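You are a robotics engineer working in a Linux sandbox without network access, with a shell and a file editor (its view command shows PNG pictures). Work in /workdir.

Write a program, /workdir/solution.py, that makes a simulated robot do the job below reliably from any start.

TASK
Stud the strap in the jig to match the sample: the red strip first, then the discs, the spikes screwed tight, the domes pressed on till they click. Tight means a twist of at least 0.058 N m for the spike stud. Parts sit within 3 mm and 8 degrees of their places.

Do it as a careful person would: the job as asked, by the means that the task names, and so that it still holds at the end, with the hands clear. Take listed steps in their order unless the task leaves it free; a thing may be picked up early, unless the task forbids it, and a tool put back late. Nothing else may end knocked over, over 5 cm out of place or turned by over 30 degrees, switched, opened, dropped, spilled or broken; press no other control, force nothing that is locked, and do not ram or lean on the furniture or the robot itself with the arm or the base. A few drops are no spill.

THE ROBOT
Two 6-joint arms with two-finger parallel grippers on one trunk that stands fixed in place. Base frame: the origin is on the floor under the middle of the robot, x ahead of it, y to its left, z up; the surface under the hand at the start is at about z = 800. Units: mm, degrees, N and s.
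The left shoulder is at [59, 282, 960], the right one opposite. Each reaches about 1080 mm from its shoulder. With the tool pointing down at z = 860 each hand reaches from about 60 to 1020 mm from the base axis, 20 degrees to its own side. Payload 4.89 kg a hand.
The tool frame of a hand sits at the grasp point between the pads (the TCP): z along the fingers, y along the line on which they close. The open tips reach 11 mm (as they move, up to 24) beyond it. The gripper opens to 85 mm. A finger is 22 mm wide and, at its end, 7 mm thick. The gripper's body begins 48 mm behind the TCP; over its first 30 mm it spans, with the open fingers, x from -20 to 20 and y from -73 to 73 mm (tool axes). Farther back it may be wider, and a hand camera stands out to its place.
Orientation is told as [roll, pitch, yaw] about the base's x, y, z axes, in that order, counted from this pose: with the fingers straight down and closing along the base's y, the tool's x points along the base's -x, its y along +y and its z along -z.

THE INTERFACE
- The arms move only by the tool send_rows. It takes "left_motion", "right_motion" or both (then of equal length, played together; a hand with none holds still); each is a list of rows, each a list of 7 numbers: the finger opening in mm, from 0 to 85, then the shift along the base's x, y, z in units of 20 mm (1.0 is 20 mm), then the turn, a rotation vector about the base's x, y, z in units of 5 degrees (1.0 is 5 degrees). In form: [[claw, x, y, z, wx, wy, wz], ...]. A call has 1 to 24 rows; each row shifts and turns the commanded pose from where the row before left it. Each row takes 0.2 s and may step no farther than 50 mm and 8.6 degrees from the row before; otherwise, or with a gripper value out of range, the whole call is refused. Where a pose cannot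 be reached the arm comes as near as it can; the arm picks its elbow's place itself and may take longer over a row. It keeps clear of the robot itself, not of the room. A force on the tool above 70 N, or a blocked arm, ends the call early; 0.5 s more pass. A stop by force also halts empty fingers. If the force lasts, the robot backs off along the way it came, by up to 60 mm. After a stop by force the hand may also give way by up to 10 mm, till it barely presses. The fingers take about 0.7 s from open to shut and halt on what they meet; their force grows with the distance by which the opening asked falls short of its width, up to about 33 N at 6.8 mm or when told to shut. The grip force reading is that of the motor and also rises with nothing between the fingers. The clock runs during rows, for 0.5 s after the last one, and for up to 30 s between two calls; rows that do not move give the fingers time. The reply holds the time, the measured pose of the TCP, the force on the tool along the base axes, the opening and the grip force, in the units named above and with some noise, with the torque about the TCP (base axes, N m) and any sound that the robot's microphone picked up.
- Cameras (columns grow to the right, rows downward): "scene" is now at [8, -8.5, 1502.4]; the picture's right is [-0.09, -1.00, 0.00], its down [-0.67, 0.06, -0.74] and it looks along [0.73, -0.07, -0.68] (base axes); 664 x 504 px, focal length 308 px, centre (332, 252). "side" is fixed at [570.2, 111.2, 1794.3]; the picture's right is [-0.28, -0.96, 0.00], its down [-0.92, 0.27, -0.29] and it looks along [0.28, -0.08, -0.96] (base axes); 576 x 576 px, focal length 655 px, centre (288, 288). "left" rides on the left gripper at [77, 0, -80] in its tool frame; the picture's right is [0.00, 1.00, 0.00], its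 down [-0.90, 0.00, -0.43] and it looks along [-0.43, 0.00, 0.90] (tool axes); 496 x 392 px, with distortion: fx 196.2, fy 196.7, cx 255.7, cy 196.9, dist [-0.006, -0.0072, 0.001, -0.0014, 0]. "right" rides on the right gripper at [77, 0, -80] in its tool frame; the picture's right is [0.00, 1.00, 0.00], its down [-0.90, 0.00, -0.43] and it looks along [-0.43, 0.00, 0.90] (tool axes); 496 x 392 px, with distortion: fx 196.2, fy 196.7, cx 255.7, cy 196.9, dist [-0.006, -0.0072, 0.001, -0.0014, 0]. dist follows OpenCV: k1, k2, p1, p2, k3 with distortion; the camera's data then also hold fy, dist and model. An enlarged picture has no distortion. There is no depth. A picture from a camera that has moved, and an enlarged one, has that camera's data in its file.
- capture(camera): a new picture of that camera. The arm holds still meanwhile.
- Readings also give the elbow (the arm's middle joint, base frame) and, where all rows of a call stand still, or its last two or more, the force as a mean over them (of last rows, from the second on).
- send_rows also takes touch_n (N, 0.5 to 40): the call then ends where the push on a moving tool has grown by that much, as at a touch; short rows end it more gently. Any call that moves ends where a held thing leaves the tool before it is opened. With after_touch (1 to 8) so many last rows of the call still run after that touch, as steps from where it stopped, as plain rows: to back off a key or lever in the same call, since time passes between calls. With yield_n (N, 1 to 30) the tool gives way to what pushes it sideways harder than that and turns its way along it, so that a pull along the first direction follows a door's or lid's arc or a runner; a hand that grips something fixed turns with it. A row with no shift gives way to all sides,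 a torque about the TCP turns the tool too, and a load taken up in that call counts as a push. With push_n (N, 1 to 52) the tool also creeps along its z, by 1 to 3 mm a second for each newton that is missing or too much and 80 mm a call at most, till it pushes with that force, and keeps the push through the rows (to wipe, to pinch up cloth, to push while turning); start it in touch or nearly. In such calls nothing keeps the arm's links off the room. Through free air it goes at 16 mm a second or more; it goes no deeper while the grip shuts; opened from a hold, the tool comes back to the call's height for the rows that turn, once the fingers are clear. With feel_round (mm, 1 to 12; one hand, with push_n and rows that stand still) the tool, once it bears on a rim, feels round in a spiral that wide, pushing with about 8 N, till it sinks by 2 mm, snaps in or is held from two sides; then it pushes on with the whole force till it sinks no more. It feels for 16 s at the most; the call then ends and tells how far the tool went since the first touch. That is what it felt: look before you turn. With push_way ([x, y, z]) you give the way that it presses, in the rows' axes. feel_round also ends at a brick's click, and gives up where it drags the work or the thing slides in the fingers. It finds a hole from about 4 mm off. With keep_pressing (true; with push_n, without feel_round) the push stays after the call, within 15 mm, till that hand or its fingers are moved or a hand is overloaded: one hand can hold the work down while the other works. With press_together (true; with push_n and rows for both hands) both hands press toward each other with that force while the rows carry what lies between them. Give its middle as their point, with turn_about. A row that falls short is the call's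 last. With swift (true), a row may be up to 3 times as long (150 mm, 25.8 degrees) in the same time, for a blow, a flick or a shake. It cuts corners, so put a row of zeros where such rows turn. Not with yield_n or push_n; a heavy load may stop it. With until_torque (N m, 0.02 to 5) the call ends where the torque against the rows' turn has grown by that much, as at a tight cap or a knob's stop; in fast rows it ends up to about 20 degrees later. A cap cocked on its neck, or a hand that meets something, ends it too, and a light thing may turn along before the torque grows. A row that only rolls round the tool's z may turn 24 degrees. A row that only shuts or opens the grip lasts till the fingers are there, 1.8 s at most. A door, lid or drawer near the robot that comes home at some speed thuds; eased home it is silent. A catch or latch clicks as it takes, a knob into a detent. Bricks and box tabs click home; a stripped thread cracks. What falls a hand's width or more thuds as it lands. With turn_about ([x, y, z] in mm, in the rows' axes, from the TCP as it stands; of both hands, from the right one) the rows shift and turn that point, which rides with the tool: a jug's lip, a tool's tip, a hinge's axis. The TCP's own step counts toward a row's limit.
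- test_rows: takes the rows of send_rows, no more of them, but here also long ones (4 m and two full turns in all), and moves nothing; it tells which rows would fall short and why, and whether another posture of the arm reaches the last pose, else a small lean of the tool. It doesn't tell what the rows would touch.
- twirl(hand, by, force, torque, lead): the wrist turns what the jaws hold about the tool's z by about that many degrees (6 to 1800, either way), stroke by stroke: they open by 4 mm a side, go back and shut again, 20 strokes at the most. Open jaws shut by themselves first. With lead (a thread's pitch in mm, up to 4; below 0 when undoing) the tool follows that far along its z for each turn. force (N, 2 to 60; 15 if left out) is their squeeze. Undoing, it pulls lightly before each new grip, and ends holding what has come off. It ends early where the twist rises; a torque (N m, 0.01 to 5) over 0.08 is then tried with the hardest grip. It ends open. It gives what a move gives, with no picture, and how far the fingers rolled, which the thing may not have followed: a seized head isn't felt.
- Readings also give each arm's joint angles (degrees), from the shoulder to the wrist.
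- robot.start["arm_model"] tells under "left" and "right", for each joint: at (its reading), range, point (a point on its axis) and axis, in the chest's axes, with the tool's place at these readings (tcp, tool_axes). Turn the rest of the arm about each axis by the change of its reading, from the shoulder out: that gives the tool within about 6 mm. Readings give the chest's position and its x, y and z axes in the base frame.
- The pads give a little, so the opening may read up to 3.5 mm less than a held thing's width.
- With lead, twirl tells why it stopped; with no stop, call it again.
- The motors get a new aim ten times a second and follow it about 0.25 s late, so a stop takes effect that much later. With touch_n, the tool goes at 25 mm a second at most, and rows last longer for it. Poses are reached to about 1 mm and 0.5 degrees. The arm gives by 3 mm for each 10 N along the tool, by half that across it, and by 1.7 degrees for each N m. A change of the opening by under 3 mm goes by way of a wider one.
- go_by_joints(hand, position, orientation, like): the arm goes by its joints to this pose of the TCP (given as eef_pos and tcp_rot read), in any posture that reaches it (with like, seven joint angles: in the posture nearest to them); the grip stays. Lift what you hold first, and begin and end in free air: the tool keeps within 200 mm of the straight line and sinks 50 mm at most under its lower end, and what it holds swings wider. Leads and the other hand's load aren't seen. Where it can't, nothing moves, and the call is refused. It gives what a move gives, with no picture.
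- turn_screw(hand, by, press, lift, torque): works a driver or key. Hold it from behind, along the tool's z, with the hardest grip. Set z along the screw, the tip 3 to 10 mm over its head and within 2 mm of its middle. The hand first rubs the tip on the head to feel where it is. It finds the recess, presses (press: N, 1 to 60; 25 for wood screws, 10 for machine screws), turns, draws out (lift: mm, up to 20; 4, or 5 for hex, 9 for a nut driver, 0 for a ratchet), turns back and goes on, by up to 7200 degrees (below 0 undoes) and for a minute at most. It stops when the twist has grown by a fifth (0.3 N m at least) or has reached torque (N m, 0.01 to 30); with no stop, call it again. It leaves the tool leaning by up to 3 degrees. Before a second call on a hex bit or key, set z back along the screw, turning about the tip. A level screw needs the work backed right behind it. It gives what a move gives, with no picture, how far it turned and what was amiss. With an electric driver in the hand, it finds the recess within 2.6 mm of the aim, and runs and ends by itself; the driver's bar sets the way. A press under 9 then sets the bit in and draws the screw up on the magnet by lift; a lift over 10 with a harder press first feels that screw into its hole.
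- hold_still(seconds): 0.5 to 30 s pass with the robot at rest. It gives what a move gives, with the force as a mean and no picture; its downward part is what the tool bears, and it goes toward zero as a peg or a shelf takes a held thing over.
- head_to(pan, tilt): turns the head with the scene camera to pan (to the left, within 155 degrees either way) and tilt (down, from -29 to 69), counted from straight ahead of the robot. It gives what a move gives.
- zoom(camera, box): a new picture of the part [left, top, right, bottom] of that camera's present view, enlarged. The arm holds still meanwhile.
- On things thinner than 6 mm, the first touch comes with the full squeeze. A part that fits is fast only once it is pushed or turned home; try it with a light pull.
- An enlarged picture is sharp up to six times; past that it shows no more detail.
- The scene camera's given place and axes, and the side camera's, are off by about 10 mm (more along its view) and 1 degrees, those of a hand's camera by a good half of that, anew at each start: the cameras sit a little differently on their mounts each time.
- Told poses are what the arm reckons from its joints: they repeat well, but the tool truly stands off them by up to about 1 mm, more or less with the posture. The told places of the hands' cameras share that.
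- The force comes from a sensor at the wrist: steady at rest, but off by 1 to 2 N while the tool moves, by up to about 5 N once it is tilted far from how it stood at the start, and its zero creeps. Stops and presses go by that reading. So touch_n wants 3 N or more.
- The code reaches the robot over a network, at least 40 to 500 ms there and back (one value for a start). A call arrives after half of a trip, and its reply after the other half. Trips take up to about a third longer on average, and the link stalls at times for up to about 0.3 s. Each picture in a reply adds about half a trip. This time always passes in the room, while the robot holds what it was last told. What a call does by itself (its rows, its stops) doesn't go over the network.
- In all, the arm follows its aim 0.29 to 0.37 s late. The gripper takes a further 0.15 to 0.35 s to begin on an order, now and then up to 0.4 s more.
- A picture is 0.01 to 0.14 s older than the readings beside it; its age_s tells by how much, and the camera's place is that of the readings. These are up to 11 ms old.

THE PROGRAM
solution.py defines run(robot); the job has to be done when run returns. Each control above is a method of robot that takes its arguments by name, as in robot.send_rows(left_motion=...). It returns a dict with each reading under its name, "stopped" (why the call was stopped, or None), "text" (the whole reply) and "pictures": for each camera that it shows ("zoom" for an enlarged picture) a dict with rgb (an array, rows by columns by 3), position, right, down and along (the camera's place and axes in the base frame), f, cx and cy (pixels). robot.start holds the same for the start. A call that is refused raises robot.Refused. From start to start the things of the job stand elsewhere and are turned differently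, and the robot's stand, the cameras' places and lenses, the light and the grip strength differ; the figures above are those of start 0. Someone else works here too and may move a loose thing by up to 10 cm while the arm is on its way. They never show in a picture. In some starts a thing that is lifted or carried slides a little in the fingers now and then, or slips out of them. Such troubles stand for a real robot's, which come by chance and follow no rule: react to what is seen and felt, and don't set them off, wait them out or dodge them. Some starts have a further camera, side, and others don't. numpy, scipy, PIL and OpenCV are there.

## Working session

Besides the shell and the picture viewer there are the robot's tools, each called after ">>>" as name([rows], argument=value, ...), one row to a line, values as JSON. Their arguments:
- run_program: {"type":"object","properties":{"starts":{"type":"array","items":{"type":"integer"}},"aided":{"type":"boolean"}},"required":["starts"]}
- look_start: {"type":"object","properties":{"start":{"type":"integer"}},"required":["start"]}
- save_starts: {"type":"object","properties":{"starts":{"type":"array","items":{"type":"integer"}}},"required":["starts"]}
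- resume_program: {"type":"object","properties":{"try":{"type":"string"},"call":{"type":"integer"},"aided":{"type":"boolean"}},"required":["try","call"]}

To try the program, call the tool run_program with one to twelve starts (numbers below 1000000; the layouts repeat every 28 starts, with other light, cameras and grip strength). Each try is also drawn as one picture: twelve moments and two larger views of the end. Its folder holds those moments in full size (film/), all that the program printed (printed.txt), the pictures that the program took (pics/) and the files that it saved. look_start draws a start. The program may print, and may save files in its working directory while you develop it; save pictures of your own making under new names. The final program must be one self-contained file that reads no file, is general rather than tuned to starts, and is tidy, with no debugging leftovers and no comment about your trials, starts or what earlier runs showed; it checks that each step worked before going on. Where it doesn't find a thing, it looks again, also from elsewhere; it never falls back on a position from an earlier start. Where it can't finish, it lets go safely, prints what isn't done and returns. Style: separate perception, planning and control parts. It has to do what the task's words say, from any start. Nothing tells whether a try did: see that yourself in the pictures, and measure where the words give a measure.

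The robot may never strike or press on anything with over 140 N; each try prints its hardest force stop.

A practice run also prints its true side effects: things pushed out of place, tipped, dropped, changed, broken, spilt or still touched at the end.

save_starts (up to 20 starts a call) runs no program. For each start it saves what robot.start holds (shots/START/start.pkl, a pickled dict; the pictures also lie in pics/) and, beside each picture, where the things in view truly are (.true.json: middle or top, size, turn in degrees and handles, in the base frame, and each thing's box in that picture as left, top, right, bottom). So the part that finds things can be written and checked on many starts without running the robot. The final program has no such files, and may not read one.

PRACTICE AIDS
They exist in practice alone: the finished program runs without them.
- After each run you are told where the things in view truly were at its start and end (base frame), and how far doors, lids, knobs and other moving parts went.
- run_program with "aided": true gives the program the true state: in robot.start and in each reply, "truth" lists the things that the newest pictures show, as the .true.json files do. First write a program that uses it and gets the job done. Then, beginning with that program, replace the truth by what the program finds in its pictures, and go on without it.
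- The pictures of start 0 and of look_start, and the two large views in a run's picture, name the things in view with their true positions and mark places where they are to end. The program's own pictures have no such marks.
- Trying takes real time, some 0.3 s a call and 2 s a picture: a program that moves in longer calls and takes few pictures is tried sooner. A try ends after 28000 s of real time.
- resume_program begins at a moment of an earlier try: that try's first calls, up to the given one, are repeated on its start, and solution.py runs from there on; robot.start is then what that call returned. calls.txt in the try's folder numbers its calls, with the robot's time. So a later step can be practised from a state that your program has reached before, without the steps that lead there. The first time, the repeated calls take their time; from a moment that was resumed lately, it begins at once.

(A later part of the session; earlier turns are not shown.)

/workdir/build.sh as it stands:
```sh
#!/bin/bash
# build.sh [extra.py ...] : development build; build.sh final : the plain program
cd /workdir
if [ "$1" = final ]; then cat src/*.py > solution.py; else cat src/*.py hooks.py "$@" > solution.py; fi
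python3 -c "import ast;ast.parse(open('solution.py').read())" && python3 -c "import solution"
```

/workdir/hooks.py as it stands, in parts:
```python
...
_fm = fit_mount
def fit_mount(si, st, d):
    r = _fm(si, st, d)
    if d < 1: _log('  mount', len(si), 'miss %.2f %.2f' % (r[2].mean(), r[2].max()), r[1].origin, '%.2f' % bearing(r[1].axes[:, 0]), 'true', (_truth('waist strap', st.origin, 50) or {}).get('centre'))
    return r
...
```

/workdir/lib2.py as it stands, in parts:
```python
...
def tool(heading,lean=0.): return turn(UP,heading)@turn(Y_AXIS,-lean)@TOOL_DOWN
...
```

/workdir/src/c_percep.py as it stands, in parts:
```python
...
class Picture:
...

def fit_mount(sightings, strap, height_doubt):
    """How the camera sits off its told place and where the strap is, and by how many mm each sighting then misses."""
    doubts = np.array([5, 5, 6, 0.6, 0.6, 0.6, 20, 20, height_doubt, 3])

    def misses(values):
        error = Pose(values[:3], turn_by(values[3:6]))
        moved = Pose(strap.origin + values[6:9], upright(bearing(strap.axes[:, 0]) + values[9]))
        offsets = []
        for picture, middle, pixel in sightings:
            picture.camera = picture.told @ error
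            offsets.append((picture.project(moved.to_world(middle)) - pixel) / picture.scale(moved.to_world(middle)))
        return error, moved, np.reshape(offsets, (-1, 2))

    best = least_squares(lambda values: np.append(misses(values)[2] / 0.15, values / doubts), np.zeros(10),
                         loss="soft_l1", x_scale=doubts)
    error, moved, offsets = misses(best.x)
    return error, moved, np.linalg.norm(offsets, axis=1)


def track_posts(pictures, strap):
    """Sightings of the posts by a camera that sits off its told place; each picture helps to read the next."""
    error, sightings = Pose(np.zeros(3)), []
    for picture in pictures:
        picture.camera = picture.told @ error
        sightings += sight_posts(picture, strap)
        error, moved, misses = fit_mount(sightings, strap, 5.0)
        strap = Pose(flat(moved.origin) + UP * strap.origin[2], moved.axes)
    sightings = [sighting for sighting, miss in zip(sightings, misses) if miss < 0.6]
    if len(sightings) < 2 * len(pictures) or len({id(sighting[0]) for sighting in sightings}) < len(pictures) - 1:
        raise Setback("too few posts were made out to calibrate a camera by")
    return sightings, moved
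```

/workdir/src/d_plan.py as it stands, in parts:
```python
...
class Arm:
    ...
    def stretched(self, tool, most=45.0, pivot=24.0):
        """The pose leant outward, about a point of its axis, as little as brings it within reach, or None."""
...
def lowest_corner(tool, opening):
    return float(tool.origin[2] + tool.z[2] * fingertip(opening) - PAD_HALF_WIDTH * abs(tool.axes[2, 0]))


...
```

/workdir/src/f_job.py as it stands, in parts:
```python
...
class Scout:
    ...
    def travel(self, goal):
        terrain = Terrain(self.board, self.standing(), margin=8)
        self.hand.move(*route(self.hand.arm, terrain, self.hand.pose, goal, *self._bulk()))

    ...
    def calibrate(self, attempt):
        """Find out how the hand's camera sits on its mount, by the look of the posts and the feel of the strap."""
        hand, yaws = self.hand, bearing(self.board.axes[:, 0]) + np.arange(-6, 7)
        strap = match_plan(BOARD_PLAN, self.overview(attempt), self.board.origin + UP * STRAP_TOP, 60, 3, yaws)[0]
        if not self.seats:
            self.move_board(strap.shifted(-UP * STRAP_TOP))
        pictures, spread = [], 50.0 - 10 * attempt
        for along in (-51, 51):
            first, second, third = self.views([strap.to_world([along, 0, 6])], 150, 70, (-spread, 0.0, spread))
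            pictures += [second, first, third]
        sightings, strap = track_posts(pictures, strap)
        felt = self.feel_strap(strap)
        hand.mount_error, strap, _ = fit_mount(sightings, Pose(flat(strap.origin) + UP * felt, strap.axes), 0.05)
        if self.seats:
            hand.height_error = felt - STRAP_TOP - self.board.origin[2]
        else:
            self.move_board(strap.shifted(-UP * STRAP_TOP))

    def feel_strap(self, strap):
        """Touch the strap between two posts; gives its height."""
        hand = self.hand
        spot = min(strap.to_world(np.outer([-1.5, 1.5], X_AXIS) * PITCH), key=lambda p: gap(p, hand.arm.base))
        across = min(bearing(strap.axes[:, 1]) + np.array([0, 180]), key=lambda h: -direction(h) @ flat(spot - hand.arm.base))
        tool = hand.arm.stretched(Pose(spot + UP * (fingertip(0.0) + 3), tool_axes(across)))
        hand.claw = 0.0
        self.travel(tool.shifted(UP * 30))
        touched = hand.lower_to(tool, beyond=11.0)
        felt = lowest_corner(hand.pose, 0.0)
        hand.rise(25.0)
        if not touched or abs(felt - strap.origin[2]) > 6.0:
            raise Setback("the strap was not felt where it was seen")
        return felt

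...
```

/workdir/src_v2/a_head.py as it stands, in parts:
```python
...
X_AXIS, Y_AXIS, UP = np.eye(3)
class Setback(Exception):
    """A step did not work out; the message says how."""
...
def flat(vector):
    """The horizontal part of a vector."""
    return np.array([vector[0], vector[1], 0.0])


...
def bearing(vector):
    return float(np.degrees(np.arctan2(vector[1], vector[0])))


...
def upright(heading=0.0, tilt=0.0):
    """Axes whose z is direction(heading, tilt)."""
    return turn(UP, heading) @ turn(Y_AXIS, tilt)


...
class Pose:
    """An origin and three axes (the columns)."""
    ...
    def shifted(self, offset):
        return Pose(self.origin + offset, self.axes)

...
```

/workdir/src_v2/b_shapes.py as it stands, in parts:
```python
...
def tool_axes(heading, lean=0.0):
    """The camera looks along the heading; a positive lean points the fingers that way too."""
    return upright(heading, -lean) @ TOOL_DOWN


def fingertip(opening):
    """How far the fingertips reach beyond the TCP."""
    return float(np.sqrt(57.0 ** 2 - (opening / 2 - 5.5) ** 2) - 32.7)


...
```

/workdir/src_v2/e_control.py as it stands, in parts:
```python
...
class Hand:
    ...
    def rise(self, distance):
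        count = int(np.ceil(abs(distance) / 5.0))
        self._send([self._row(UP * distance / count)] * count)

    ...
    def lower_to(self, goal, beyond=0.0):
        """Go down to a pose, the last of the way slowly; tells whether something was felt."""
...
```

```bash
cd /workdir && python3 - <<'E'
p='src/f_job.py';s=open(p).read()
s=s.replace('''        sightings, strap = track_posts(pictures, strap)
        felt = self.feel_strap(strap)
''','''        sightings, strap = track_posts(pictures, strap)
        felt = self.feel_strap(strap)
''')
s=s.replace('''        tool = hand.arm.stretched(Pose(spot + UP * (fingertip(0.0) + 3), tool_axes(across)))
        hand.claw = 0.0
        self.travel(tool.shifted(UP * 30))
        touched = hand.lower_to(tool, beyond=11.0)
        felt = lowest_corner(hand.pose, 0.0)
        hand.rise(25.0)
        if not touched or abs(felt - strap.origin[2]) > 6.0:
            raise Setback("the strap was not felt where it was seen")
''','''        tool = hand.arm.stretched(Pose(spot + UP * (fingertip(0.0) + 5), tool_axes(across)))
        hand.claw = 0.0
        self.travel(tool.shifted(UP * 30))
        touched = hand.lower_to(tool, beyond=20.0)
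        felt = lowest_corner(hand.pose, 0.0)
        hand.rise(25.0)
        if not touched or abs(felt - strap.origin[2]) > 8.0:
            raise Setback("the strap was not felt where it was expected")
''')
open(p,'w').write(s)
p='src/c_percep.py';s=open(p).read()
s=s.replace("fit_mount(sightings, strap, 5.0)","fit_mount(sightings, strap)").replace("def fit_mount(sightings, strap, height_doubt):","def fit_mount(sightings, strap):")
s=s.replace("[5, 5, 6, 0.6, 0.6, 0.6, 20, 20, height_doubt, 3]","[5, 5, 8, 0.6, 0.6, 0.6, 20, 20, 3]").replace("Pose(strap.origin + values[6:9], upright(bearing(strap.axes[:, 0]) + values[9]))","Pose(strap.origin + flat(values[6:8]), upright(bearing(strap.axes[:, 0]) + values[8]))").replace("np.zeros(10),","np.zeros(9),")
s=s.replace('''        error, moved, misses = fit_mount(sightings, strap)
        strap = Pose(flat(moved.origin) + UP * strap.origin[2], moved.axes)
''','''        error, strap, misses = fit_mount(sightings, strap)
''').replace("    return sightings, moved\n","    return sightings, strap\n")
s=s.replace('''    """How the camera sits off its told place and where the strap is, and by how many mm each sighting then misses."""''','''    """How the camera sits off its told place, where on its level the strap is, and by how far each sighting misses."""''')
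open(p,'w').write(s)
p='src/f_job.py';s=open(p).read()
s=s.replace("strap.axes), 0.05)","strap.axes))")
open(p,'w').write(s)
p='hooks.py';s=open(p).read()
s=s.replace("def fit_mount(si, st, d):\n    r = _fm(si, st, d)\n    if d < 1:","def fit_mount(si, st):\n    r = _fm(si, st)\n    if _tb.extract_stack()[-2].name == 'calibrate':")
open(p,'w').write(s)
E
./build.sh
```

```text
(no output)
```

>>> run_program(starts=[1,2,3,4,5,6,9,11,17,22,23,25], aided=true)

```text
start 1: the program ran to its end; ended at 549 s after 397 calls; force stops 0; side effects: none; picture: runs/019_start1/film.png
truly, at the start (base frame, mm): red leather strip middle [965.0, -90.0, 818.0], turned 90.0 degrees; brass concho disc middle [925.0, -290.0, 819.0], turned -90.0 degrees; teal concho disc middle [925.0, -350.0, 819.0], turned -90.0 degrees; teal concho disc middle [850.0, -290.0, 819.0], turned -90.0 degrees; brass concho disc middle [850.0, -350.0, 819.0], turned -90.0 degrees; spike stud middle [831.0, 152.0, 822.0], turned 178.0 degrees; spike stud middle [939.0, 239.0, 813.0], turned 12.0 degrees; spike stud middle [900.0, 261.0, 814.0], turned 110.0 degrees; spike stud middle [771.0, 114.0, 822.0], turned 36.0 degrees; dome stud middle [780.0, 202.0, 816.0], turned 122.0 degrees; dome stud middle [903.0, 129.0, 816.0], turned -26.0 degrees; dome stud middle [773.0, 156.0, 816.0], turned -151.0 degrees; pocket flap pattern middle [640.0, 379.0, 804.0], turned -90.0 degrees; pocket facing pattern middle [658.0, 421.0, 802.0], turned -90.0 degrees; waist tab pattern middle [655.0, 422.0, 803.0], turned -90.0 degrees; cuff tab pattern middle [666.0, 429.0, 801.0], turned -90.0 degrees
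truly, at the end (base frame, mm): red leather strip middle [965.0, -90.0, 818.0], turned 90.0 degrees; brass concho disc middle [925.0, -290.0, 819.0], turned -90.0 degrees; teal concho disc middle [925.0, -350.0, 819.0], turned -90.0 degrees; teal concho disc middle [850.0, -290.0, 819.0], turned -90.0 degrees; brass concho disc middle [850.0, -350.0, 819.0], turned -90.0 degrees; spike stud middle [831.0, 152.0, 822.0], turned 178.0 degrees; spike stud middle [939.0, 239.0, 813.0], turned 12.0 degrees; spike stud middle [900.0, 261.0, 814.0], turned 110.0 degrees; spike stud middle [771.0, 114.0, 822.0], turned 36.0 degrees; dome stud middle [780.0, 202.0, 816.0], turned 122.0 degrees; dome stud middle [903.0, 129.0, 816.0], turned -26.0 degrees; dome stud middle [773.0, 156.0, 816.0], turned -151.0 degrees; capped marker middle [470.0, -530.0, 810.0], turned -28.0 degrees; large cream card middle [477.0, -535.0, 800.0], turned -90.0 degrees; small cream card middle [467.0, -528.0, 801.0], turned -90.0 degrees; amber ballpoint pen middle [594.0, 522.0, 804.0], turned -7.0 degrees
326 setback: the right hand cannot get at the strip
326 setback: there is no strip that a hand can get at
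350 setback: a strip is no longer where it was
375 setback: the right hand cannot get at the strip
375 setback: there is no strip that a hand can get at
399 setback: a strip is no longer where it was
423 setback: a strip is no longer where it was
447 setback: a strip is no longer where it was
470 setback: a strip is no longer where it was
494 setback: a strip is no longer where it was
518 setback: a strip is no longer where it was
542 setback: a strip is no longer where it was
542 gave up: too many tries at the strips
542 not done: strip, disc, spike, dome, disc, spike, dome, disc, spike, dome, disc, spike
549 end 223 pictures

start 2: the program ran to its end; ended at 9933 s after 7965 calls; force stops 0; side effects: none; picture: runs/019_start2/film.png
truly, at the start (base frame, mm): red leather strip middle [485.0, 40.0, 818.0], turned -90.0 degrees; brass concho disc middle [525.0, 240.0, 819.0], turned 90.0 degrees; teal concho disc middle [525.0, 300.0, 819.0], turned 90.0 degrees; teal concho disc middle [600.0, 240.0, 819.0], turned 90.0 degrees; brass concho disc middle [600.0, 300.0, 819.0], turned 90.0 degrees; spike stud middle [610.0, -189.0, 822.0], turned -53.0 degrees; spike stud middle [713.0, -243.0, 805.0], turned -102.0 degrees; spike stud middle [562.0, -197.0, 822.0], turned 78.0 degrees; spike stud middle [471.0, -276.0, 813.0], turned 66.0 degrees; dome stud middle [493.0, -240.0, 816.0], turned 180.0 degrees; dome stud middle [673.0, -185.0, 816.0], turned -120.0 degrees; dome stud middle [492.0, -152.0, 816.0], turned -28.0 degrees; rubber stamp middle [680.0, 410.0, 839.0], turned 115.0 degrees; sample card middle [645.0, 40.0, 828.0], turned -90.0 degrees; pencil middle [850.0, 280.0, 804.0], turned 158.0 degrees; waist strap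 middle [565.0, 40.0, 817.0], turned -90.0 degrees
truly, at the end (base frame, mm): red leather strip middle [564.0, 40.0, 814.0], turned -90.0 degrees; brass concho disc middle [564.0, -62.0, 818.0], turned -75.0 degrees; teal concho disc middle [568.0, 13.0, 823.0], turned 43.0 degrees; teal concho disc middle [565.0, 73.0, 818.0], turned -45.0 degrees; brass concho disc middle [565.0, 141.0, 818.0], turned 15.0 degrees; spike stud middle [610.0, -189.0, 822.0], turned -53.0 degrees; spike stud middle [713.0, -243.0, 805.0], turned -102.0 degrees; spike stud middle [562.0, -197.0, 822.0], turned 78.0 degrees; spike stud middle [471.0, -276.0, 813.0], turned 66.0 degrees; dome stud middle [493.0, -240.0, 816.0], turned 180.0 degrees; dome stud middle [673.0, -185.0, 816.0], turned -120.0 degrees; dome stud middle [523.0, -221.0, 816.0], turned -9.0 degrees; pen pot middle [500.0, 540.0, 849.0], turned 90.0 degrees; iron pattern weight middle [565.0, 445.0, 824.0], turned 90.0 degrees; blank pattern card middle [562.0, -465.0, 801.0], turned 90.0 degrees; iron pattern weight middle [490.0, 400.0, 824.0], turned 90.0 degrees
671 setback: the disc slid in the fingers
691 setback: a disc is no longer where it was
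769 setback: the disc slid in the fingers
805 setback: the disc slid in the fingers
815 setback: there is no disc that a hand can get at
872 setback: the disc slid in the fingers
979 setback: there is no disc that a hand can get at
1024 setback: the hand was stopped while it looked
1142 setback: there is no disc that a hand can get at
1297 setback: there is no disc that a hand can get at
1486 setback: there is no disc that a hand can get at
1722 setback: there is no disc that a hand can get at
1971 setback: there is no disc that a hand can get at
2213 setback: there is no disc that a hand can get at
2460 setback: there is no disc that a hand can get at
2699 setback: there is no disc that a hand can get at
2951 setback: there is no disc that a hand can get at
3193 setback: there is no disc that a hand can get at
3440 setback: there is no disc that a hand can get at
3684 setback: there is no disc that a hand can get at
3926 setback: there is no disc that a hand can get at
4167 setback: there is no disc that a hand can get at
4417 setback: there is no disc that a hand can get at
4661 setback: there is no disc that a hand can get at
4903 setback: there is no disc that a hand can get at
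5159 setback: there is no disc that a hand can get at
5406 setback: there is no disc that a hand can get at
5650 setback: there is no disc that a hand can get at
5888 setback: there is no disc that a hand can get at
6136 setback: there is no disc that a hand can get at
6386 setback: there is no disc that a hand can get at
6639 setback: there is no disc that a hand can get at
6881 setback: there is no disc that a hand can get at
7135 setback: there is no disc that a hand can get at
7381 setback: there is no disc that a hand can get at
7646 setback: there is no disc that a hand can get at
7894 setback: there is no disc that a hand can get at
8150 setback: there is no disc that a hand can get at
8411 setback: there is no disc that a hand can get at
8651 setback: there is no disc that a hand can get at
8901 setback: there is no disc that a hand can get at
9152 setback: there is no disc that a hand can get at
9414 setback: there is no disc that a hand can get at
9673 setback: there is no disc that a hand can get at
9927 setback: there is no disc that a hand can get at
9927 gave up: too many tries at the discs
9927 not done: spike, dome, disc, spike, dome, spike, dome, spike
9933 end 3778 pictures

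start 3: the program ran to its end; ended at 16286 s after 12185 calls; force stops 0; side effects: none; picture: runs/019_start3/film.png
truly, at the start (base frame, mm): red leather strip middle [535.0, 90.0, 818.0], turned -90.0 degrees; brass concho disc middle [575.0, 290.0, 819.0], turned 90.0 degrees; teal concho disc middle [575.0, 350.0, 819.0], turned 90.0 degrees; teal concho disc middle [650.0, 290.0, 819.0], turned 90.0 degrees; brass concho disc middle [650.0, 350.0, 819.0], turned 90.0 degrees; spike stud middle [686.0, -128.0, 822.0], turned -163.0 degrees; spike stud middle [692.0, -180.0, 822.0], turned -44.0 degrees; spike stud middle [589.0, -90.0, 822.0], turned 110.0 degrees; spike stud middle [630.0, -210.0, 822.0], turned 135.0 degrees; dome stud middle [592.0, -245.0, 808.0], turned -20.0 degrees; dome stud middle [745.0, -204.0, 807.0], turned -91.0 degrees; dome stud middle [600.0, -176.0, 816.0], turned 160.0 degrees; waist strap middle [615.0, 90.0, 817.0], turned -90.0 degrees; studding board middle [615.0, 90.0, 810.0], turned -90.0 degrees; sample card middle [695.0, 90.0, 828.0], turned -90.0 degrees; iron pattern weight middle [540.0, 450.0, 824.0], turned 90.0 degrees
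truly, at the end (base frame, mm): red leather strip middle [614.0, 55.0, 817.0], turned -90.0 degrees; brass concho disc middle [614.0, 192.0, 819.0], turned 30.0 degrees; teal concho disc middle [615.0, 124.0, 819.0], turned 16.0 degrees; teal concho disc middle [608.0, 63.0, 824.0], turned 152.0 degrees; brass concho disc middle [614.0, 192.0, 815.0], turned 0.0 degrees; spike stud middle [686.0, -128.0, 822.0], turned -163.0 degrees; spike stud middle [692.0, -180.0, 822.0], turned -44.0 degrees; spike stud middle [589.0, -90.0, 822.0], turned 110.0 degrees; spike stud middle [630.0, -210.0, 822.0], turned 135.0 degrees; dome stud middle [592.0, -245.0, 808.0], turned -20.0 degrees; dome stud middle [745.0, -204.0, 807.0], turned -91.0 degrees; dome stud middle [600.0, -176.0, 816.0], turned 160.0 degrees; pen pot middle [550.0, 590.0, 849.0], turned 90.0 degrees; iron pattern weight middle [540.0, 450.0, 824.0], turned 90.0 degrees; iron pattern weight middle [615.0, 495.0, 824.0], turned 90.0 degrees; blank pattern card middle [525.0, -417.0, 801.0], turned 100.0 degrees
k: the disc does not sit on its seat
625 setback: the disc slid in the fingers
706 setback: there is no disc that a hand can get at
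836 setback: the hand was stopped while it looked
1005 setback: a disc is no longer where it was
1213 setback: the fingers met something above the disc
1450 setback: a disc is no longer where it was
1708 setback: a disc is no longer where it was
2024 setback: there is no disc that a hand can get at
2373 setback: there is no disc that a hand can get at
2740 setback: there is no disc that a hand can get at
3111 setback: there is no disc that a hand can get at
3483 setback: a disc is no longer where it was
3886 setback: the fingers did not close on the disc
4264 setback: the fingers met something above the disc
4636 setback: a disc is no longer where it was
5022 setback: the fingers met something above the disc
5387 setback: the fingers met something above the disc
5762 setback: a disc is no longer where it was
6126 setback: there is no disc that a hand can get at
6504 setback: there is no disc that a hand can get at
6884 setback: there is no disc that a hand can get at
7262 setback: there is no disc that a hand can get at
7632 setback: there is no disc that a hand can get at
8005 setback: there is no disc that a hand can get at
8383 setback: there is no disc that a hand can get at
8764 setback: there is no disc that a hand can get at
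9146 setback: there is no disc that a hand can get at
9529 setback: there is no disc that a hand can get at
9924 setback: there is no disc that a hand can get at
10358 setback: the disc slid in the fingers
10719 setback: there is no disc that a hand can get at
11116 setback: the disc slid in the fingers
11476 setback: there is no disc that a hand can get at
11864 setback: the disc slid in the fingers
12260 setback: there is no disc that a hand can get at
12712 setback: the disc would not go on its post
13085 setback: there is no disc that a hand can get at
13506 setback: the disc slid in the fingers
13880 setback: there is no disc that a hand can get at
14353 setback: the disc would not go on its post
14728 setback: there is no disc that a hand can get at
15144 setback: the hand was stopped while it looked
15510 setback: there is no disc that a hand can get at
15893 setback: a disc is no longer where it was
16282 setback: there is no disc that a hand can get at
16282 gave up: too many tries at the discs
16282 not done: disc, spike, dome, disc, spike, dome, spike, dome, spike
16286 end 5686 pictures

start 4: the program ran to its end; ended at 846 s after 735 calls; force stops 0; side effects: none; picture: runs/019_start4/film.png
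truly, at the start (base frame, mm): red leather strip middle [915.0, -140.0, 818.0], turned 90.0 degrees; brass concho disc middle [875.0, -340.0, 819.0], turned -90.0 degrees; teal concho disc middle [875.0, -400.0, 819.0], turned -90.0 degrees; teal concho disc middle [800.0, -340.0, 819.0], turned -90.0 degrees; brass concho disc middle [800.0, -400.0, 819.0], turned -90.0 degrees; spike stud middle [753.0, 199.0, 814.0], turned -88.0 degrees; spike stud middle [809.0, 96.0, 822.0], turned -109.0 degrees; spike stud middle [788.0, 182.0, 813.0], turned -33.0 degrees; spike stud middle [905.0, 42.0, 822.0], turned 18.0 degrees; dome stud middle [886.0, 74.0, 816.0], turned -38.0 degrees; dome stud middle [916.0, 107.0, 816.0], turned 111.0 degrees; dome stud middle [832.0, 195.0, 807.0], turned 3.0 degrees; tape measure middle [576.0, 197.0, 808.0], its own corners [[522.0, 455.0, 812.0], [644.0, -166.0, 816.0], [644.0, -165.0, 800.0], [522.0, 444.0, 800.0]], 50% lying open; pencil middle [550.0, -380.0, 804.0], turned -22.0 degrees; eraser middle [600.0, -500.0, 806.0], turned -40.0 degrees; jacket picture sheet middle [446.0, 297.0, 800.0], its own corners [[302.0, 351.0, 800.0], [375.0, 159.0, 800.0], [590.0, 242.0, 800.0], [517.0, 434.0, 800.0]], 100% lying open
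truly, at the end (base frame, mm): red leather strip middle [915.0, -140.0, 818.0], turned 90.0 degrees; brass concho disc middle [875.0, -340.0, 819.0], turned -90.0 degrees; teal concho disc middle [875.0, -400.0, 819.0], turned -90.0 degrees; teal concho disc middle [800.0, -340.0, 819.0], turned -90.0 degrees; brass concho disc middle [800.0, -400.0, 819.0], turned -90.0 degrees; spike stud middle [753.0, 199.0, 814.0], turned -88.0 degrees; spike stud middle [809.0, 96.0, 822.0], turned -109.0 degrees; spike stud middle [788.0, 182.0, 813.0], turned -33.0 degrees; spike stud middle [905.0, 42.0, 822.0], turned 18.0 degrees; dome stud middle [886.0, 74.0, 816.0], turned -38.0 degrees; dome stud middle [916.0, 107.0, 816.0], turned 111.0 degrees; dome stud middle [832.0, 195.0, 807.0], turned 3.0 degrees; capped marker middle [420.0, -580.0, 810.0], turned -28.0 degrees; large cream card middle [427.0, -585.0, 800.0], turned -90.0 degrees; small cream card middle [417.0, -578.0, 801.0], turned -90.0 degrees; curved wooden ruler middle [620.0, 620.0, 804.0], turned -90.0 degrees
663 setback: a strip is no longer where it was
680 setback: the right hand cannot get at the strip
680 setback: there is no strip that a hand can get at
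699 setback: a strip is no longer where it was
716 setback: a strip is no longer where it was
733 setback: a strip is no longer where it was
751 setback: a strip is no longer where it was
769 setback: a strip is no longer where it was
787 setback: a strip is no longer where it was
804 setback: a strip is no longer where it was
822 setback: a strip is no longer where it was
840 setback: a strip is no longer where it was
840 gave up: too many tries at the strips
840 not done: strip, disc, spike, dome, disc, spike, dome, disc, spike, dome, disc, spike
846 end 392 pictures

start 5: the program ran to its end; ended at 3661 s after 2639 calls; force stops 0; side effects: none; picture: runs/019_start5/film.png
truly, at the start (base frame, mm): red leather strip middle [535.0, 90.0, 818.0], turned -90.0 degrees; brass concho disc middle [575.0, 290.0, 819.0], turned 90.0 degrees; teal concho disc middle [575.0, 350.0, 819.0], turned 90.0 degrees; teal concho disc middle [650.0, 290.0, 819.0], turned 90.0 degrees; brass concho disc middle [650.0, 350.0, 819.0], turned 90.0 degrees; spike stud middle [764.0, -136.0, 805.0], turned 89.0 degrees; spike stud middle [558.0, -239.0, 813.0], turned -10.0 degrees; spike stud middle [506.0, -140.0, 822.0], turned -177.0 degrees; spike stud middle [636.0, -108.0, 822.0], turned -119.0 degrees; dome stud middle [562.0, -284.0, 808.0], turned -120.0 degrees; dome stud middle [523.0, -206.0, 816.0], turned -170.0 degrees; dome stud middle [648.0, -228.0, 807.0], turned -157.0 degrees; blank pattern card middle [525.0, -434.0, 801.0], turned 88.0 degrees; waist strap middle [615.0, 90.0, 817.0], turned -90.0 degrees; sample card middle [695.0, 90.0, 828.0], turned -90.0 degrees; studding board middle [615.0, 90.0, 810.0], turned -90.0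 degrees
truly, at the end (base frame, mm): red leather strip middle [618.0, 88.0, 814.0], turned -90.0 degrees; brass concho disc middle [617.0, -15.0, 818.0], turned 28.0 degrees; teal concho disc middle [618.0, 122.0, 818.0], turned 75.0 degrees; teal concho disc middle [618.0, 54.0, 818.0], turned 74.0 degrees; brass concho disc middle [618.0, 190.0, 818.0], turned -15.0 degrees; spike stud middle [617.0, 190.0, 835.0], turned 27.0 degrees; spike stud middle [617.0, 122.0, 833.0], turned -44.0 degrees; spike stud middle [617.0, 54.0, 833.0], turned -2.0 degrees; spike stud middle [617.0, -14.0, 833.0], turned 116.0 degrees; dome stud middle [617.0, 20.0, 823.0], turned -105.0 degrees; dome stud middle [617.0, 88.0, 823.0], turned -120.0 degrees; dome stud middle [617.0, 156.0, 823.0], turned 173.0 degrees; pen pot middle [550.0, 590.0, 849.0], turned 90.0 degrees; iron pattern weight middle [540.0, 450.0, 824.0], turned 90.0 degrees; iron pattern weight middle [615.0, 495.0, 824.0], turned 90.0 degrees; blank pattern card middle [525.0, -434.0, 801.0], turned 88.0 degrees
520 setback: the strip slid in the fingers
554 setback: the strip slid in the fingers
601 setback: the strip would not go on its post
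1853 setback: the dome slid in the fingers
1919 setback: the dome slid in the fingers
1965 setback: the dome slid in the fingers
2052 setback: the dome slid in the fingers
2117 setback: the dome slid in the fingers
2159 setback: the dome slid in the fingers
2222 setback: the dome slid in the fingers
2263 setback: the dome slid in the fingers
2330 setback: the dome slid in the fingers
2395 setback: the dome slid in the fingers
2463 setback: the dome slid in the fingers
2554 setback: the dome slid in the fingers
2622 setback: the dome slid in the fingers
2730 setback: the dome slid in the fingers
2832 setback: the dome would not go on its post
2920 setback: the dome slid in the fingers
2984 setback: the dome slid in the fingers
3019 setback: the dome slid in the fingers
3086 setback: the dome slid in the fingers
3163 setback: the dome slid in the fingers
3271 setback: the dome would not go on its post
3310 setback: the dome slid in the fingers
3417 setback: the dome would not go on its post
3480 setback: the dome slid in the fingers
3545 setback: the dome slid in the fingers
3655 not done: tightening a spike, tightening a spike, tightening a spike, tightening a spike
3661 end 720 pictures

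start 6: the program ran to its end; ended at 4504 s after 2986 calls; force stops 0; side effects: none; picture: runs/019_start6/film.png
truly, at the start (base frame, mm): red leather strip middle [915.0, 60.0, 818.0], turned 90.0 degrees; brass concho disc middle [875.0, -140.0, 819.0], turned -90.0 degrees; teal concho disc middle [875.0, -200.0, 819.0], turned -90.0 degrees; teal concho disc middle [800.0, -140.0, 819.0], turned -90.0 degrees; brass concho disc middle [800.0, -200.0, 819.0], turned -90.0 degrees; spike stud middle [687.0, 350.0, 805.0], turned 91.0 degrees; spike stud middle [912.0, 412.0, 814.0], turned -176.0 degrees; spike stud middle [745.0, 381.0, 813.0], turned 86.0 degrees; spike stud middle [687.0, 289.0, 805.0], turned 83.0 degrees; dome stud middle [774.0, 350.0, 816.0], turned 103.0 degrees; dome stud middle [755.0, 316.0, 816.0], turned -101.0 degrees; dome stud middle [927.0, 386.0, 807.0], turned 108.0 degrees; tape measure middle [576.0, 397.0, 808.0], its own corners [[521.0, 655.0, 812.0], [644.0, 34.0, 816.0], [644.0, 35.0, 800.0], [522.0, 644.0, 800.0]], 50% lying open; pocket flap pattern middle [590.0, 529.0, 804.0], turned -90.0 degrees; jacket picture sheet middle [446.0, 497.0, 800.0], its own corners [[302.0, 551.0, 800.0], [375.0, 359.0, 800.0], [590.0, 443.0, 800.0], [517.0, 634.0, 800.0]], 100% lying open; pencil middle [550.0, -180.0, 804.0], turned -22.0 degrees
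truly, at the end (base frame, mm): red leather strip middle [827.0, 59.0, 814.0], turned 91.0 degrees; brass concho disc middle [826.0, 162.0, 818.0], turned -16.0 degrees; teal concho disc middle [826.0, 94.0, 818.0], turned -72.0 degrees; teal concho disc middle [827.0, 26.0, 818.0], turned -90.0 degrees; brass concho disc middle [827.0, -43.0, 818.0], turned -29.0 degrees; spike stud middle [828.0, -43.0, 833.0], turned 86.0 degrees; spike stud middle [825.0, 161.0, 833.0], turned -26.0 degrees; spike stud middle [826.0, 93.0, 833.0], turned 134.0 degrees; spike stud middle [827.0, 25.0, 833.0], turned 0.0 degrees; dome stud middle [827.0, 59.0, 823.0], turned 75.0 degrees; dome stud middle [888.0, 44.0, 816.0], turned -89.0 degrees; dome stud middle [886.0, 103.0, 816.0], turned -45.0 degrees; foil wrapped pen middle [541.0, 662.0, 805.0], turned -8.0 degrees; amber ballpoint pen middle [544.0, 672.0, 804.0], turned -7.0 degrees; card trimming middle [368.0, 596.0, 800.0], its own corners [[287.0, 680.0, 800.0], [370.0, 583.0, 801.0], [457.0, 521.0, 801.0], [442.0, 539.0, 801.0]], 100% lying open; waist tab pattern middle [605.0, 572.0, 803.0], turned -90.0 degrees
slid in the fingers
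710 setback: the spike slid in the fingers
755 setback: the spike slid in the fingers
801 setback: the spike slid in the fingers
847 setback: the spike slid in the fingers
888 setback: the spike slid in the fingers
936 setback: the spike slid in the fingers
980 setback: the spike slid in the fingers
1020 setback: the spike slid in the fingers
1556 setback: the spike slid in the fingers
1603 setback: the spike slid in the fingers
1914 setback: the spike slid in the fingers
1960 setback: the spike slid in the fingers
2009 setback: the spike slid in the fingers
2051 setback: the spike slid in the fingers
2096 setback: the spike slid in the fingers
2139 setback: the spike slid in the fingers
2185 setback: the spike slid in the fingers
2467 setback: the dome slid in the fingers
2538 setback: the dome slid in the fingers
2578 setback: the dome slid in the fingers
2644 setback: the dome slid in the fingers
2711 setback: the dome slid in the fingers
2717 setback: the left hand was stopped on its way
2760 setback: the dome slid in the fingers
2799 setback: the dome slid in the fingers
2896 setback: the dome slid in the fingers
2937 setback: the dome slid in the fingers
3007 setback: the dome slid in the fingers
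3050 setback: the dome slid in the fingers
3092 setback: the dome slid in the fingers
3134 setback: the dome slid in the fingers
3175 setback: the dome slid in the fingers
3242 setback: the dome slid in the fingers
3309 setback: the dome slid in the fingers
3425 setback: the dome slid in the fingers
3466 setback: the dome slid in the fingers
3534 setback: the dome slid in the fingers
3602 setback: the dome slid in the fingers
3720 setback: the dome would not go on its post
3790 setback: the dome slid in the fingers
3836 setback: the dome slid in the fingers
3869 setback: the left hand was stopped on its way
3942 setback: the dome slid in the fingers
3981 setback: the dome slid in the fingers
4043 setback: the dome slid in the fingers
4081 setback: the dome slid in the fingers
4118 setback: the dome slid in the fingers
4188 setback: the dome slid in the fingers
4228 setback: the dome slid in the fingers
4278 setback: the dome slid in the fingers
4348 setback: the dome slid in the fingers
4392 setback: the dome slid in the fingers
4487 setback: the dome slid in the fingers
4499 gave up: too many tries at the domes
4499 not done: dome, dome, tightening a spike, tightening a spike, tightening a spike, tightening a spike
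4504 end 806 pictures

start 9: the program ran to its end; ended at 3320 s after 2241 calls; force stops 0; side effects: none; picture: runs/019_start9/film.png
truly, at the start (base frame, mm): red leather strip middle [915.0, -40.0, 818.0], turned 90.0 degrees; brass concho disc middle [875.0, -240.0, 819.0], turned -90.0 degrees; teal concho disc middle [875.0, -300.0, 819.0], turned -90.0 degrees; teal concho disc middle [800.0, -240.0, 819.0], turned -90.0 degrees; brass concho disc middle [800.0, -300.0, 819.0], turned -90.0 degrees; spike stud middle [942.0, 197.0, 822.0], turned -50.0 degrees; spike stud middle [920.0, 165.0, 822.0], turned -25.0 degrees; spike stud middle [924.0, 277.0, 813.0], turned 23.0 degrees; spike stud middle [888.0, 294.0, 806.0], turned 173.0 degrees; dome stud middle [848.0, 290.0, 807.0], turned 162.0 degrees; dome stud middle [719.0, 212.0, 816.0], turned -125.0 degrees; dome stud middle [768.0, 248.0, 816.0], turned 110.0 degrees; pencil middle [550.0, -280.0, 804.0], turned -22.0 degrees; tape measure middle [576.0, 297.0, 808.0], its own corners [[522.0, 555.0, 812.0], [644.0, -66.0, 816.0], [644.0, -65.0, 800.0], [522.0, 544.0, 800.0]], 50% lying open; sample card middle [755.0, -40.0, 828.0], turned 90.0 degrees; eraser middle [600.0, -400.0, 806.0], turned -40.0 degrees
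truly, at the end (base frame, mm): red leather strip middle [835.0, -42.0, 814.0], turned 90.0 degrees; brass concho disc middle [834.0, 60.0, 818.0], turned -29.0 degrees; teal concho disc middle [834.0, -9.0, 818.0], turned -150.0 degrees; teal concho disc middle [834.0, -76.0, 818.0], turned -166.0 degrees; brass concho disc middle [835.0, -145.0, 818.0], turned -30.0 degrees; spike stud middle [835.0, 60.0, 833.0], turned 64.0 degrees; spike stud middle [835.0, -8.0, 833.0], turned -113.0 degrees; spike stud middle [835.0, -76.0, 833.0], turned -131.0 degrees; spike stud middle [835.0, -144.0, 833.0], turned -48.0 degrees; dome stud middle [835.0, -42.0, 823.0], turned 42.0 degrees; dome stud middle [835.0, 26.0, 823.0], turned -152.0 degrees; dome stud middle [835.0, -110.0, 823.0], turned 124.0 degrees; amber ballpoint pen middle [544.0, 572.0, 804.0], turned -7.0 degrees; foil wrapped pen middle [541.0, 562.0, 805.0], turned -8.0 degrees; capped marker middle [420.0, -480.0, 810.0], turned -28.0 degrees; curved wooden ruler middle [620.0, 720.0, 804.0], turned -90.0 degrees
314 setback: a strip is no longer where it was
329 setback: the right hand cannot get at the strip
329 setback: there is no strip that a hand can get at
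355 setback: a strip is no longer where it was
371 setback: the left hand cannot get at the strip
371 setback: there is no strip that a hand can get at
428 setback: the strip would not go on its post
668 setback: the spike slid in the fingers
710 setback: the spike slid in the fingers
752 setback: the spike slid in the fingers
1015 setback: the spike slid in the fingers
1056 setback: the spike slid in the fingers
1098 setback: the spike slid in the fingers
1139 setback: the spike slid in the fingers
1184 setback: the spike slid in the fingers
1229 setback: the spike slid in the fingers
1274 setback: the spike slid in the fingers
1317 setback: the spike slid in the fingers
1360 setback: the spike slid in the fingers
1402 setback: the spike slid in the fingers
1444 setback: the spike slid in the fingers
1488 setback: the spike slid in the fingers
1533 setback: the spike slid in the fingers
1575 setback: the spike slid in the fingers
1623 setback: the spike slid in the fingers
1666 setback: the spike slid in the fingers
1708 setback: the spike slid in the fingers
1752 setback: the spike slid in the fingers
1795 setback: the spike slid in the fingers
1837 setback: the spike slid in the fingers
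1882 setback: the spike slid in the fingers
1923 setback: the spike slid in the fingers
1968 setback: the spike slid in the fingers
2013 setback: the spike slid in the fingers
2056 setback: the spike slid in the fingers
2099 setback: the spike slid in the fingers
2400 setback: the spike slid in the fingers
2443 setback: the spike slid in the fingers
3019 setback: the dome slid in the fingers
3227 setback: the dome would not go on its post
3315 not done: tightening a spike, tightening a spike, tightening a spike, tightening a spike
3320 end 609 pictures

start 11: the program ran to its end; ended at 5784 s after 4310 calls; force stops 0; side effects: none; picture: runs/019_start11/film.png
truly, at the start (base frame, mm): red leather strip middle [965.0, 60.0, 818.0], turned 90.0 degrees; brass concho disc middle [925.0, -140.0, 819.0], turned -90.0 degrees; teal concho disc middle [925.0, -200.0, 819.0], turned -90.0 degrees; teal concho disc middle [850.0, -140.0, 819.0], turned -90.0 degrees; brass concho disc middle [850.0, -200.0, 819.0], turned -90.0 degrees; spike stud middle [906.0, 233.0, 822.0], turned -109.0 degrees; spike stud middle [798.0, 395.0, 805.0], turned -175.0 degrees; spike stud middle [864.0, 316.0, 822.0], turned -134.0 degrees; spike stud middle [908.0, 386.0, 806.0], turned -8.0 degrees; dome stud middle [923.0, 307.0, 816.0], turned 105.0 degrees; dome stud middle [812.0, 441.0, 808.0], turned -151.0 degrees; dome stud middle [975.0, 208.0, 816.0], turned -118.0 degrees; tape measure middle [626.0, 397.0, 808.0], its own corners [[571.0, 655.0, 812.0], [694.0, 34.0, 816.0], [694.0, 35.0, 800.0], [572.0, 644.0, 800.0]], 50% lying open; jacket picture sheet middle [496.0, 497.0, 800.0], its own corners [[352.0, 551.0, 800.0], [425.0, 359.0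, 800.0], [640.0, 443.0, 800.0], [567.0, 634.0, 800.0]], 100% lying open; pocket flap pattern middle [640.0, 529.0, 804.0], turned -90.0 degrees; pencil middle [600.0, -180.0, 804.0], turned -22.0 degrees
truly, at the end (base frame, mm): red leather strip middle [884.0, 63.0, 814.0], turned 90.0 degrees; brass concho disc middle [883.0, -39.0, 818.0], turned -177.0 degrees; teal concho disc middle [884.0, 96.0, 818.0], turned -28.0 degrees; teal concho disc middle [883.0, 30.0, 818.0], turned -35.0 degrees; brass concho disc middle [883.0, 165.0, 818.0], turned -156.0 degrees; spike stud middle [884.0, 97.0, 833.0], turned 121.0 degrees; spike stud middle [884.0, -39.0, 833.0], turned -52.0 degrees; spike stud middle [884.0, 165.0, 834.0], turned 146.0 degrees; spike stud middle [884.0, 29.0, 834.0], turned -101.0 degrees; dome stud middle [884.0, 63.0, 823.0], turned 100.0 degrees; dome stud middle [884.0, 131.0, 823.0], turned 134.0 degrees; dome stud middle [884.0, -5.0, 823.0], turned 63.0 degrees; card trimming middle [418.0, 596.0, 800.0], its own corners [[337.0, 680.0, 800.0], [420.0, 583.0, 801.0], [507.0, 521.0, 801.0], [492.0, 539.0, 801.0]], 100% lying open; foil wrapped pen middle [591.0, 662.0, 805.0], turned -8.0 degrees; amber ballpoint pen middle [594.0, 672.0, 804.0], turned -7.0 degrees; jacket picture sheet middle [496.0, 497.0, 800.0], its own corners [[352.0, 551.0, 800.0], [425.0, 359.0, 800.0], [640.0, 443.0, 800.0], [567.0, 634.0, 800.0]], 100% lying open
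t was
1569 setback: a disc is no longer where it was
1585 setback: a disc is no longer where it was
1868 setback: the fingers did not close on the disc
2152 setback: the disc does not sit on its seat
2158 setback: a disc is no longer where it was
2184 setback: the disc did not come up
2193 setback: a disc is no longer where it was
2253 setback: the fingers did not close on the disc
2270 setback: the fingers did not close on the disc
2295 setback: a post could not be made out
2305 setback: there is no disc that a hand can get at
2376 setback: the fingers did not close on the disc
2394 setback: the fingers did not close on the disc
2411 setback: the fingers did not close on the disc
2429 setback: the fingers did not close on the disc
2452 setback: a post could not be made out
2491 setback: a post could not be made out
2501 setback: there is no disc that a hand can get at
2675 setback: the disc does not sit on its seat
2744 setback: a post could not be made out
2754 setback: there is no disc that a hand can get at
2780 setback: the fingers did not close on the disc
2803 setback: the fingers did not close on the disc
2827 setback: a post could not be made out
2837 setback: there is no disc that a hand can get at
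2863 setback: the fingers did not close on the disc
2883 setback: the fingers did not close on the disc
2893 setback: a disc is no longer where it was
2922 setback: a post could not be made out
2933 setback: there is no disc that a hand can get at
2964 setback: the hand was stopped while it looked
3275 setback: the spike slid in the fingers
4096 setback: the dome slid in the fingers
4203 setback: the dome would not go on its post
4307 setback: the dome would not go on its post
4415 setback: the dome would not go on its post
4525 setback: the dome would not go on its post
4630 setback: the dome would not go on its post
4921 setback: the dome would not go on its post
4955 setback: a post could not be made out
4989 setback: a post could not be made out
5021 setback: a post could not be made out
5054 setback: a post could not be made out
5086 setback: a post could not be made out
5121 setback: a post could not be made out
5163 setback: a post could not be made out
5204 setback: a post could not be made out
5238 setback: a post could not be made out
5269 setback: the left hand was stopped on its way
5666 setback: the dome slid in the fingers
5778 not done: tightening a spike, tightening a spike, tightening a spike, tightening a spike
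5784 end 1450 pictures

start 17: the program ran to its end; ended at 457 s after 384 calls; force stops 0; side effects: none; picture: runs/019_start17/film.png
truly, at the start (base frame, mm): red leather strip middle [485.0, 40.0, 818.0], turned -90.0 degrees; brass concho disc middle [525.0, 240.0, 819.0], turned 90.0 degrees; teal concho disc middle [525.0, 300.0, 819.0], turned 90.0 degrees; teal concho disc middle [600.0, 240.0, 819.0], turned 90.0 degrees; brass concho disc middle [600.0, 300.0, 819.0], turned 90.0 degrees; spike stud middle [543.0, -254.0, 822.0], turned -73.0 degrees; spike stud middle [510.0, -288.0, 806.0], turned -174.0 degrees; spike stud middle [641.0, -210.0, 822.0], turned -152.0 degrees; spike stud middle [589.0, -274.0, 813.0], turned 33.0 degrees; dome stud middle [717.0, -206.0, 807.0], turned -92.0 degrees; dome stud middle [452.0, -264.0, 816.0], turned 154.0 degrees; dome stud middle [505.0, -174.0, 816.0], turned 72.0 degrees; rubber stamp middle [680.0, 410.0, 839.0], turned 115.0 degrees; iron pattern weight middle [565.0, 445.0, 824.0], turned 90.0 degrees; iron pattern weight middle [490.0, 400.0, 824.0], turned 90.0 degrees; eraser middle [800.0, 400.0, 806.0], turned 140.0 degrees
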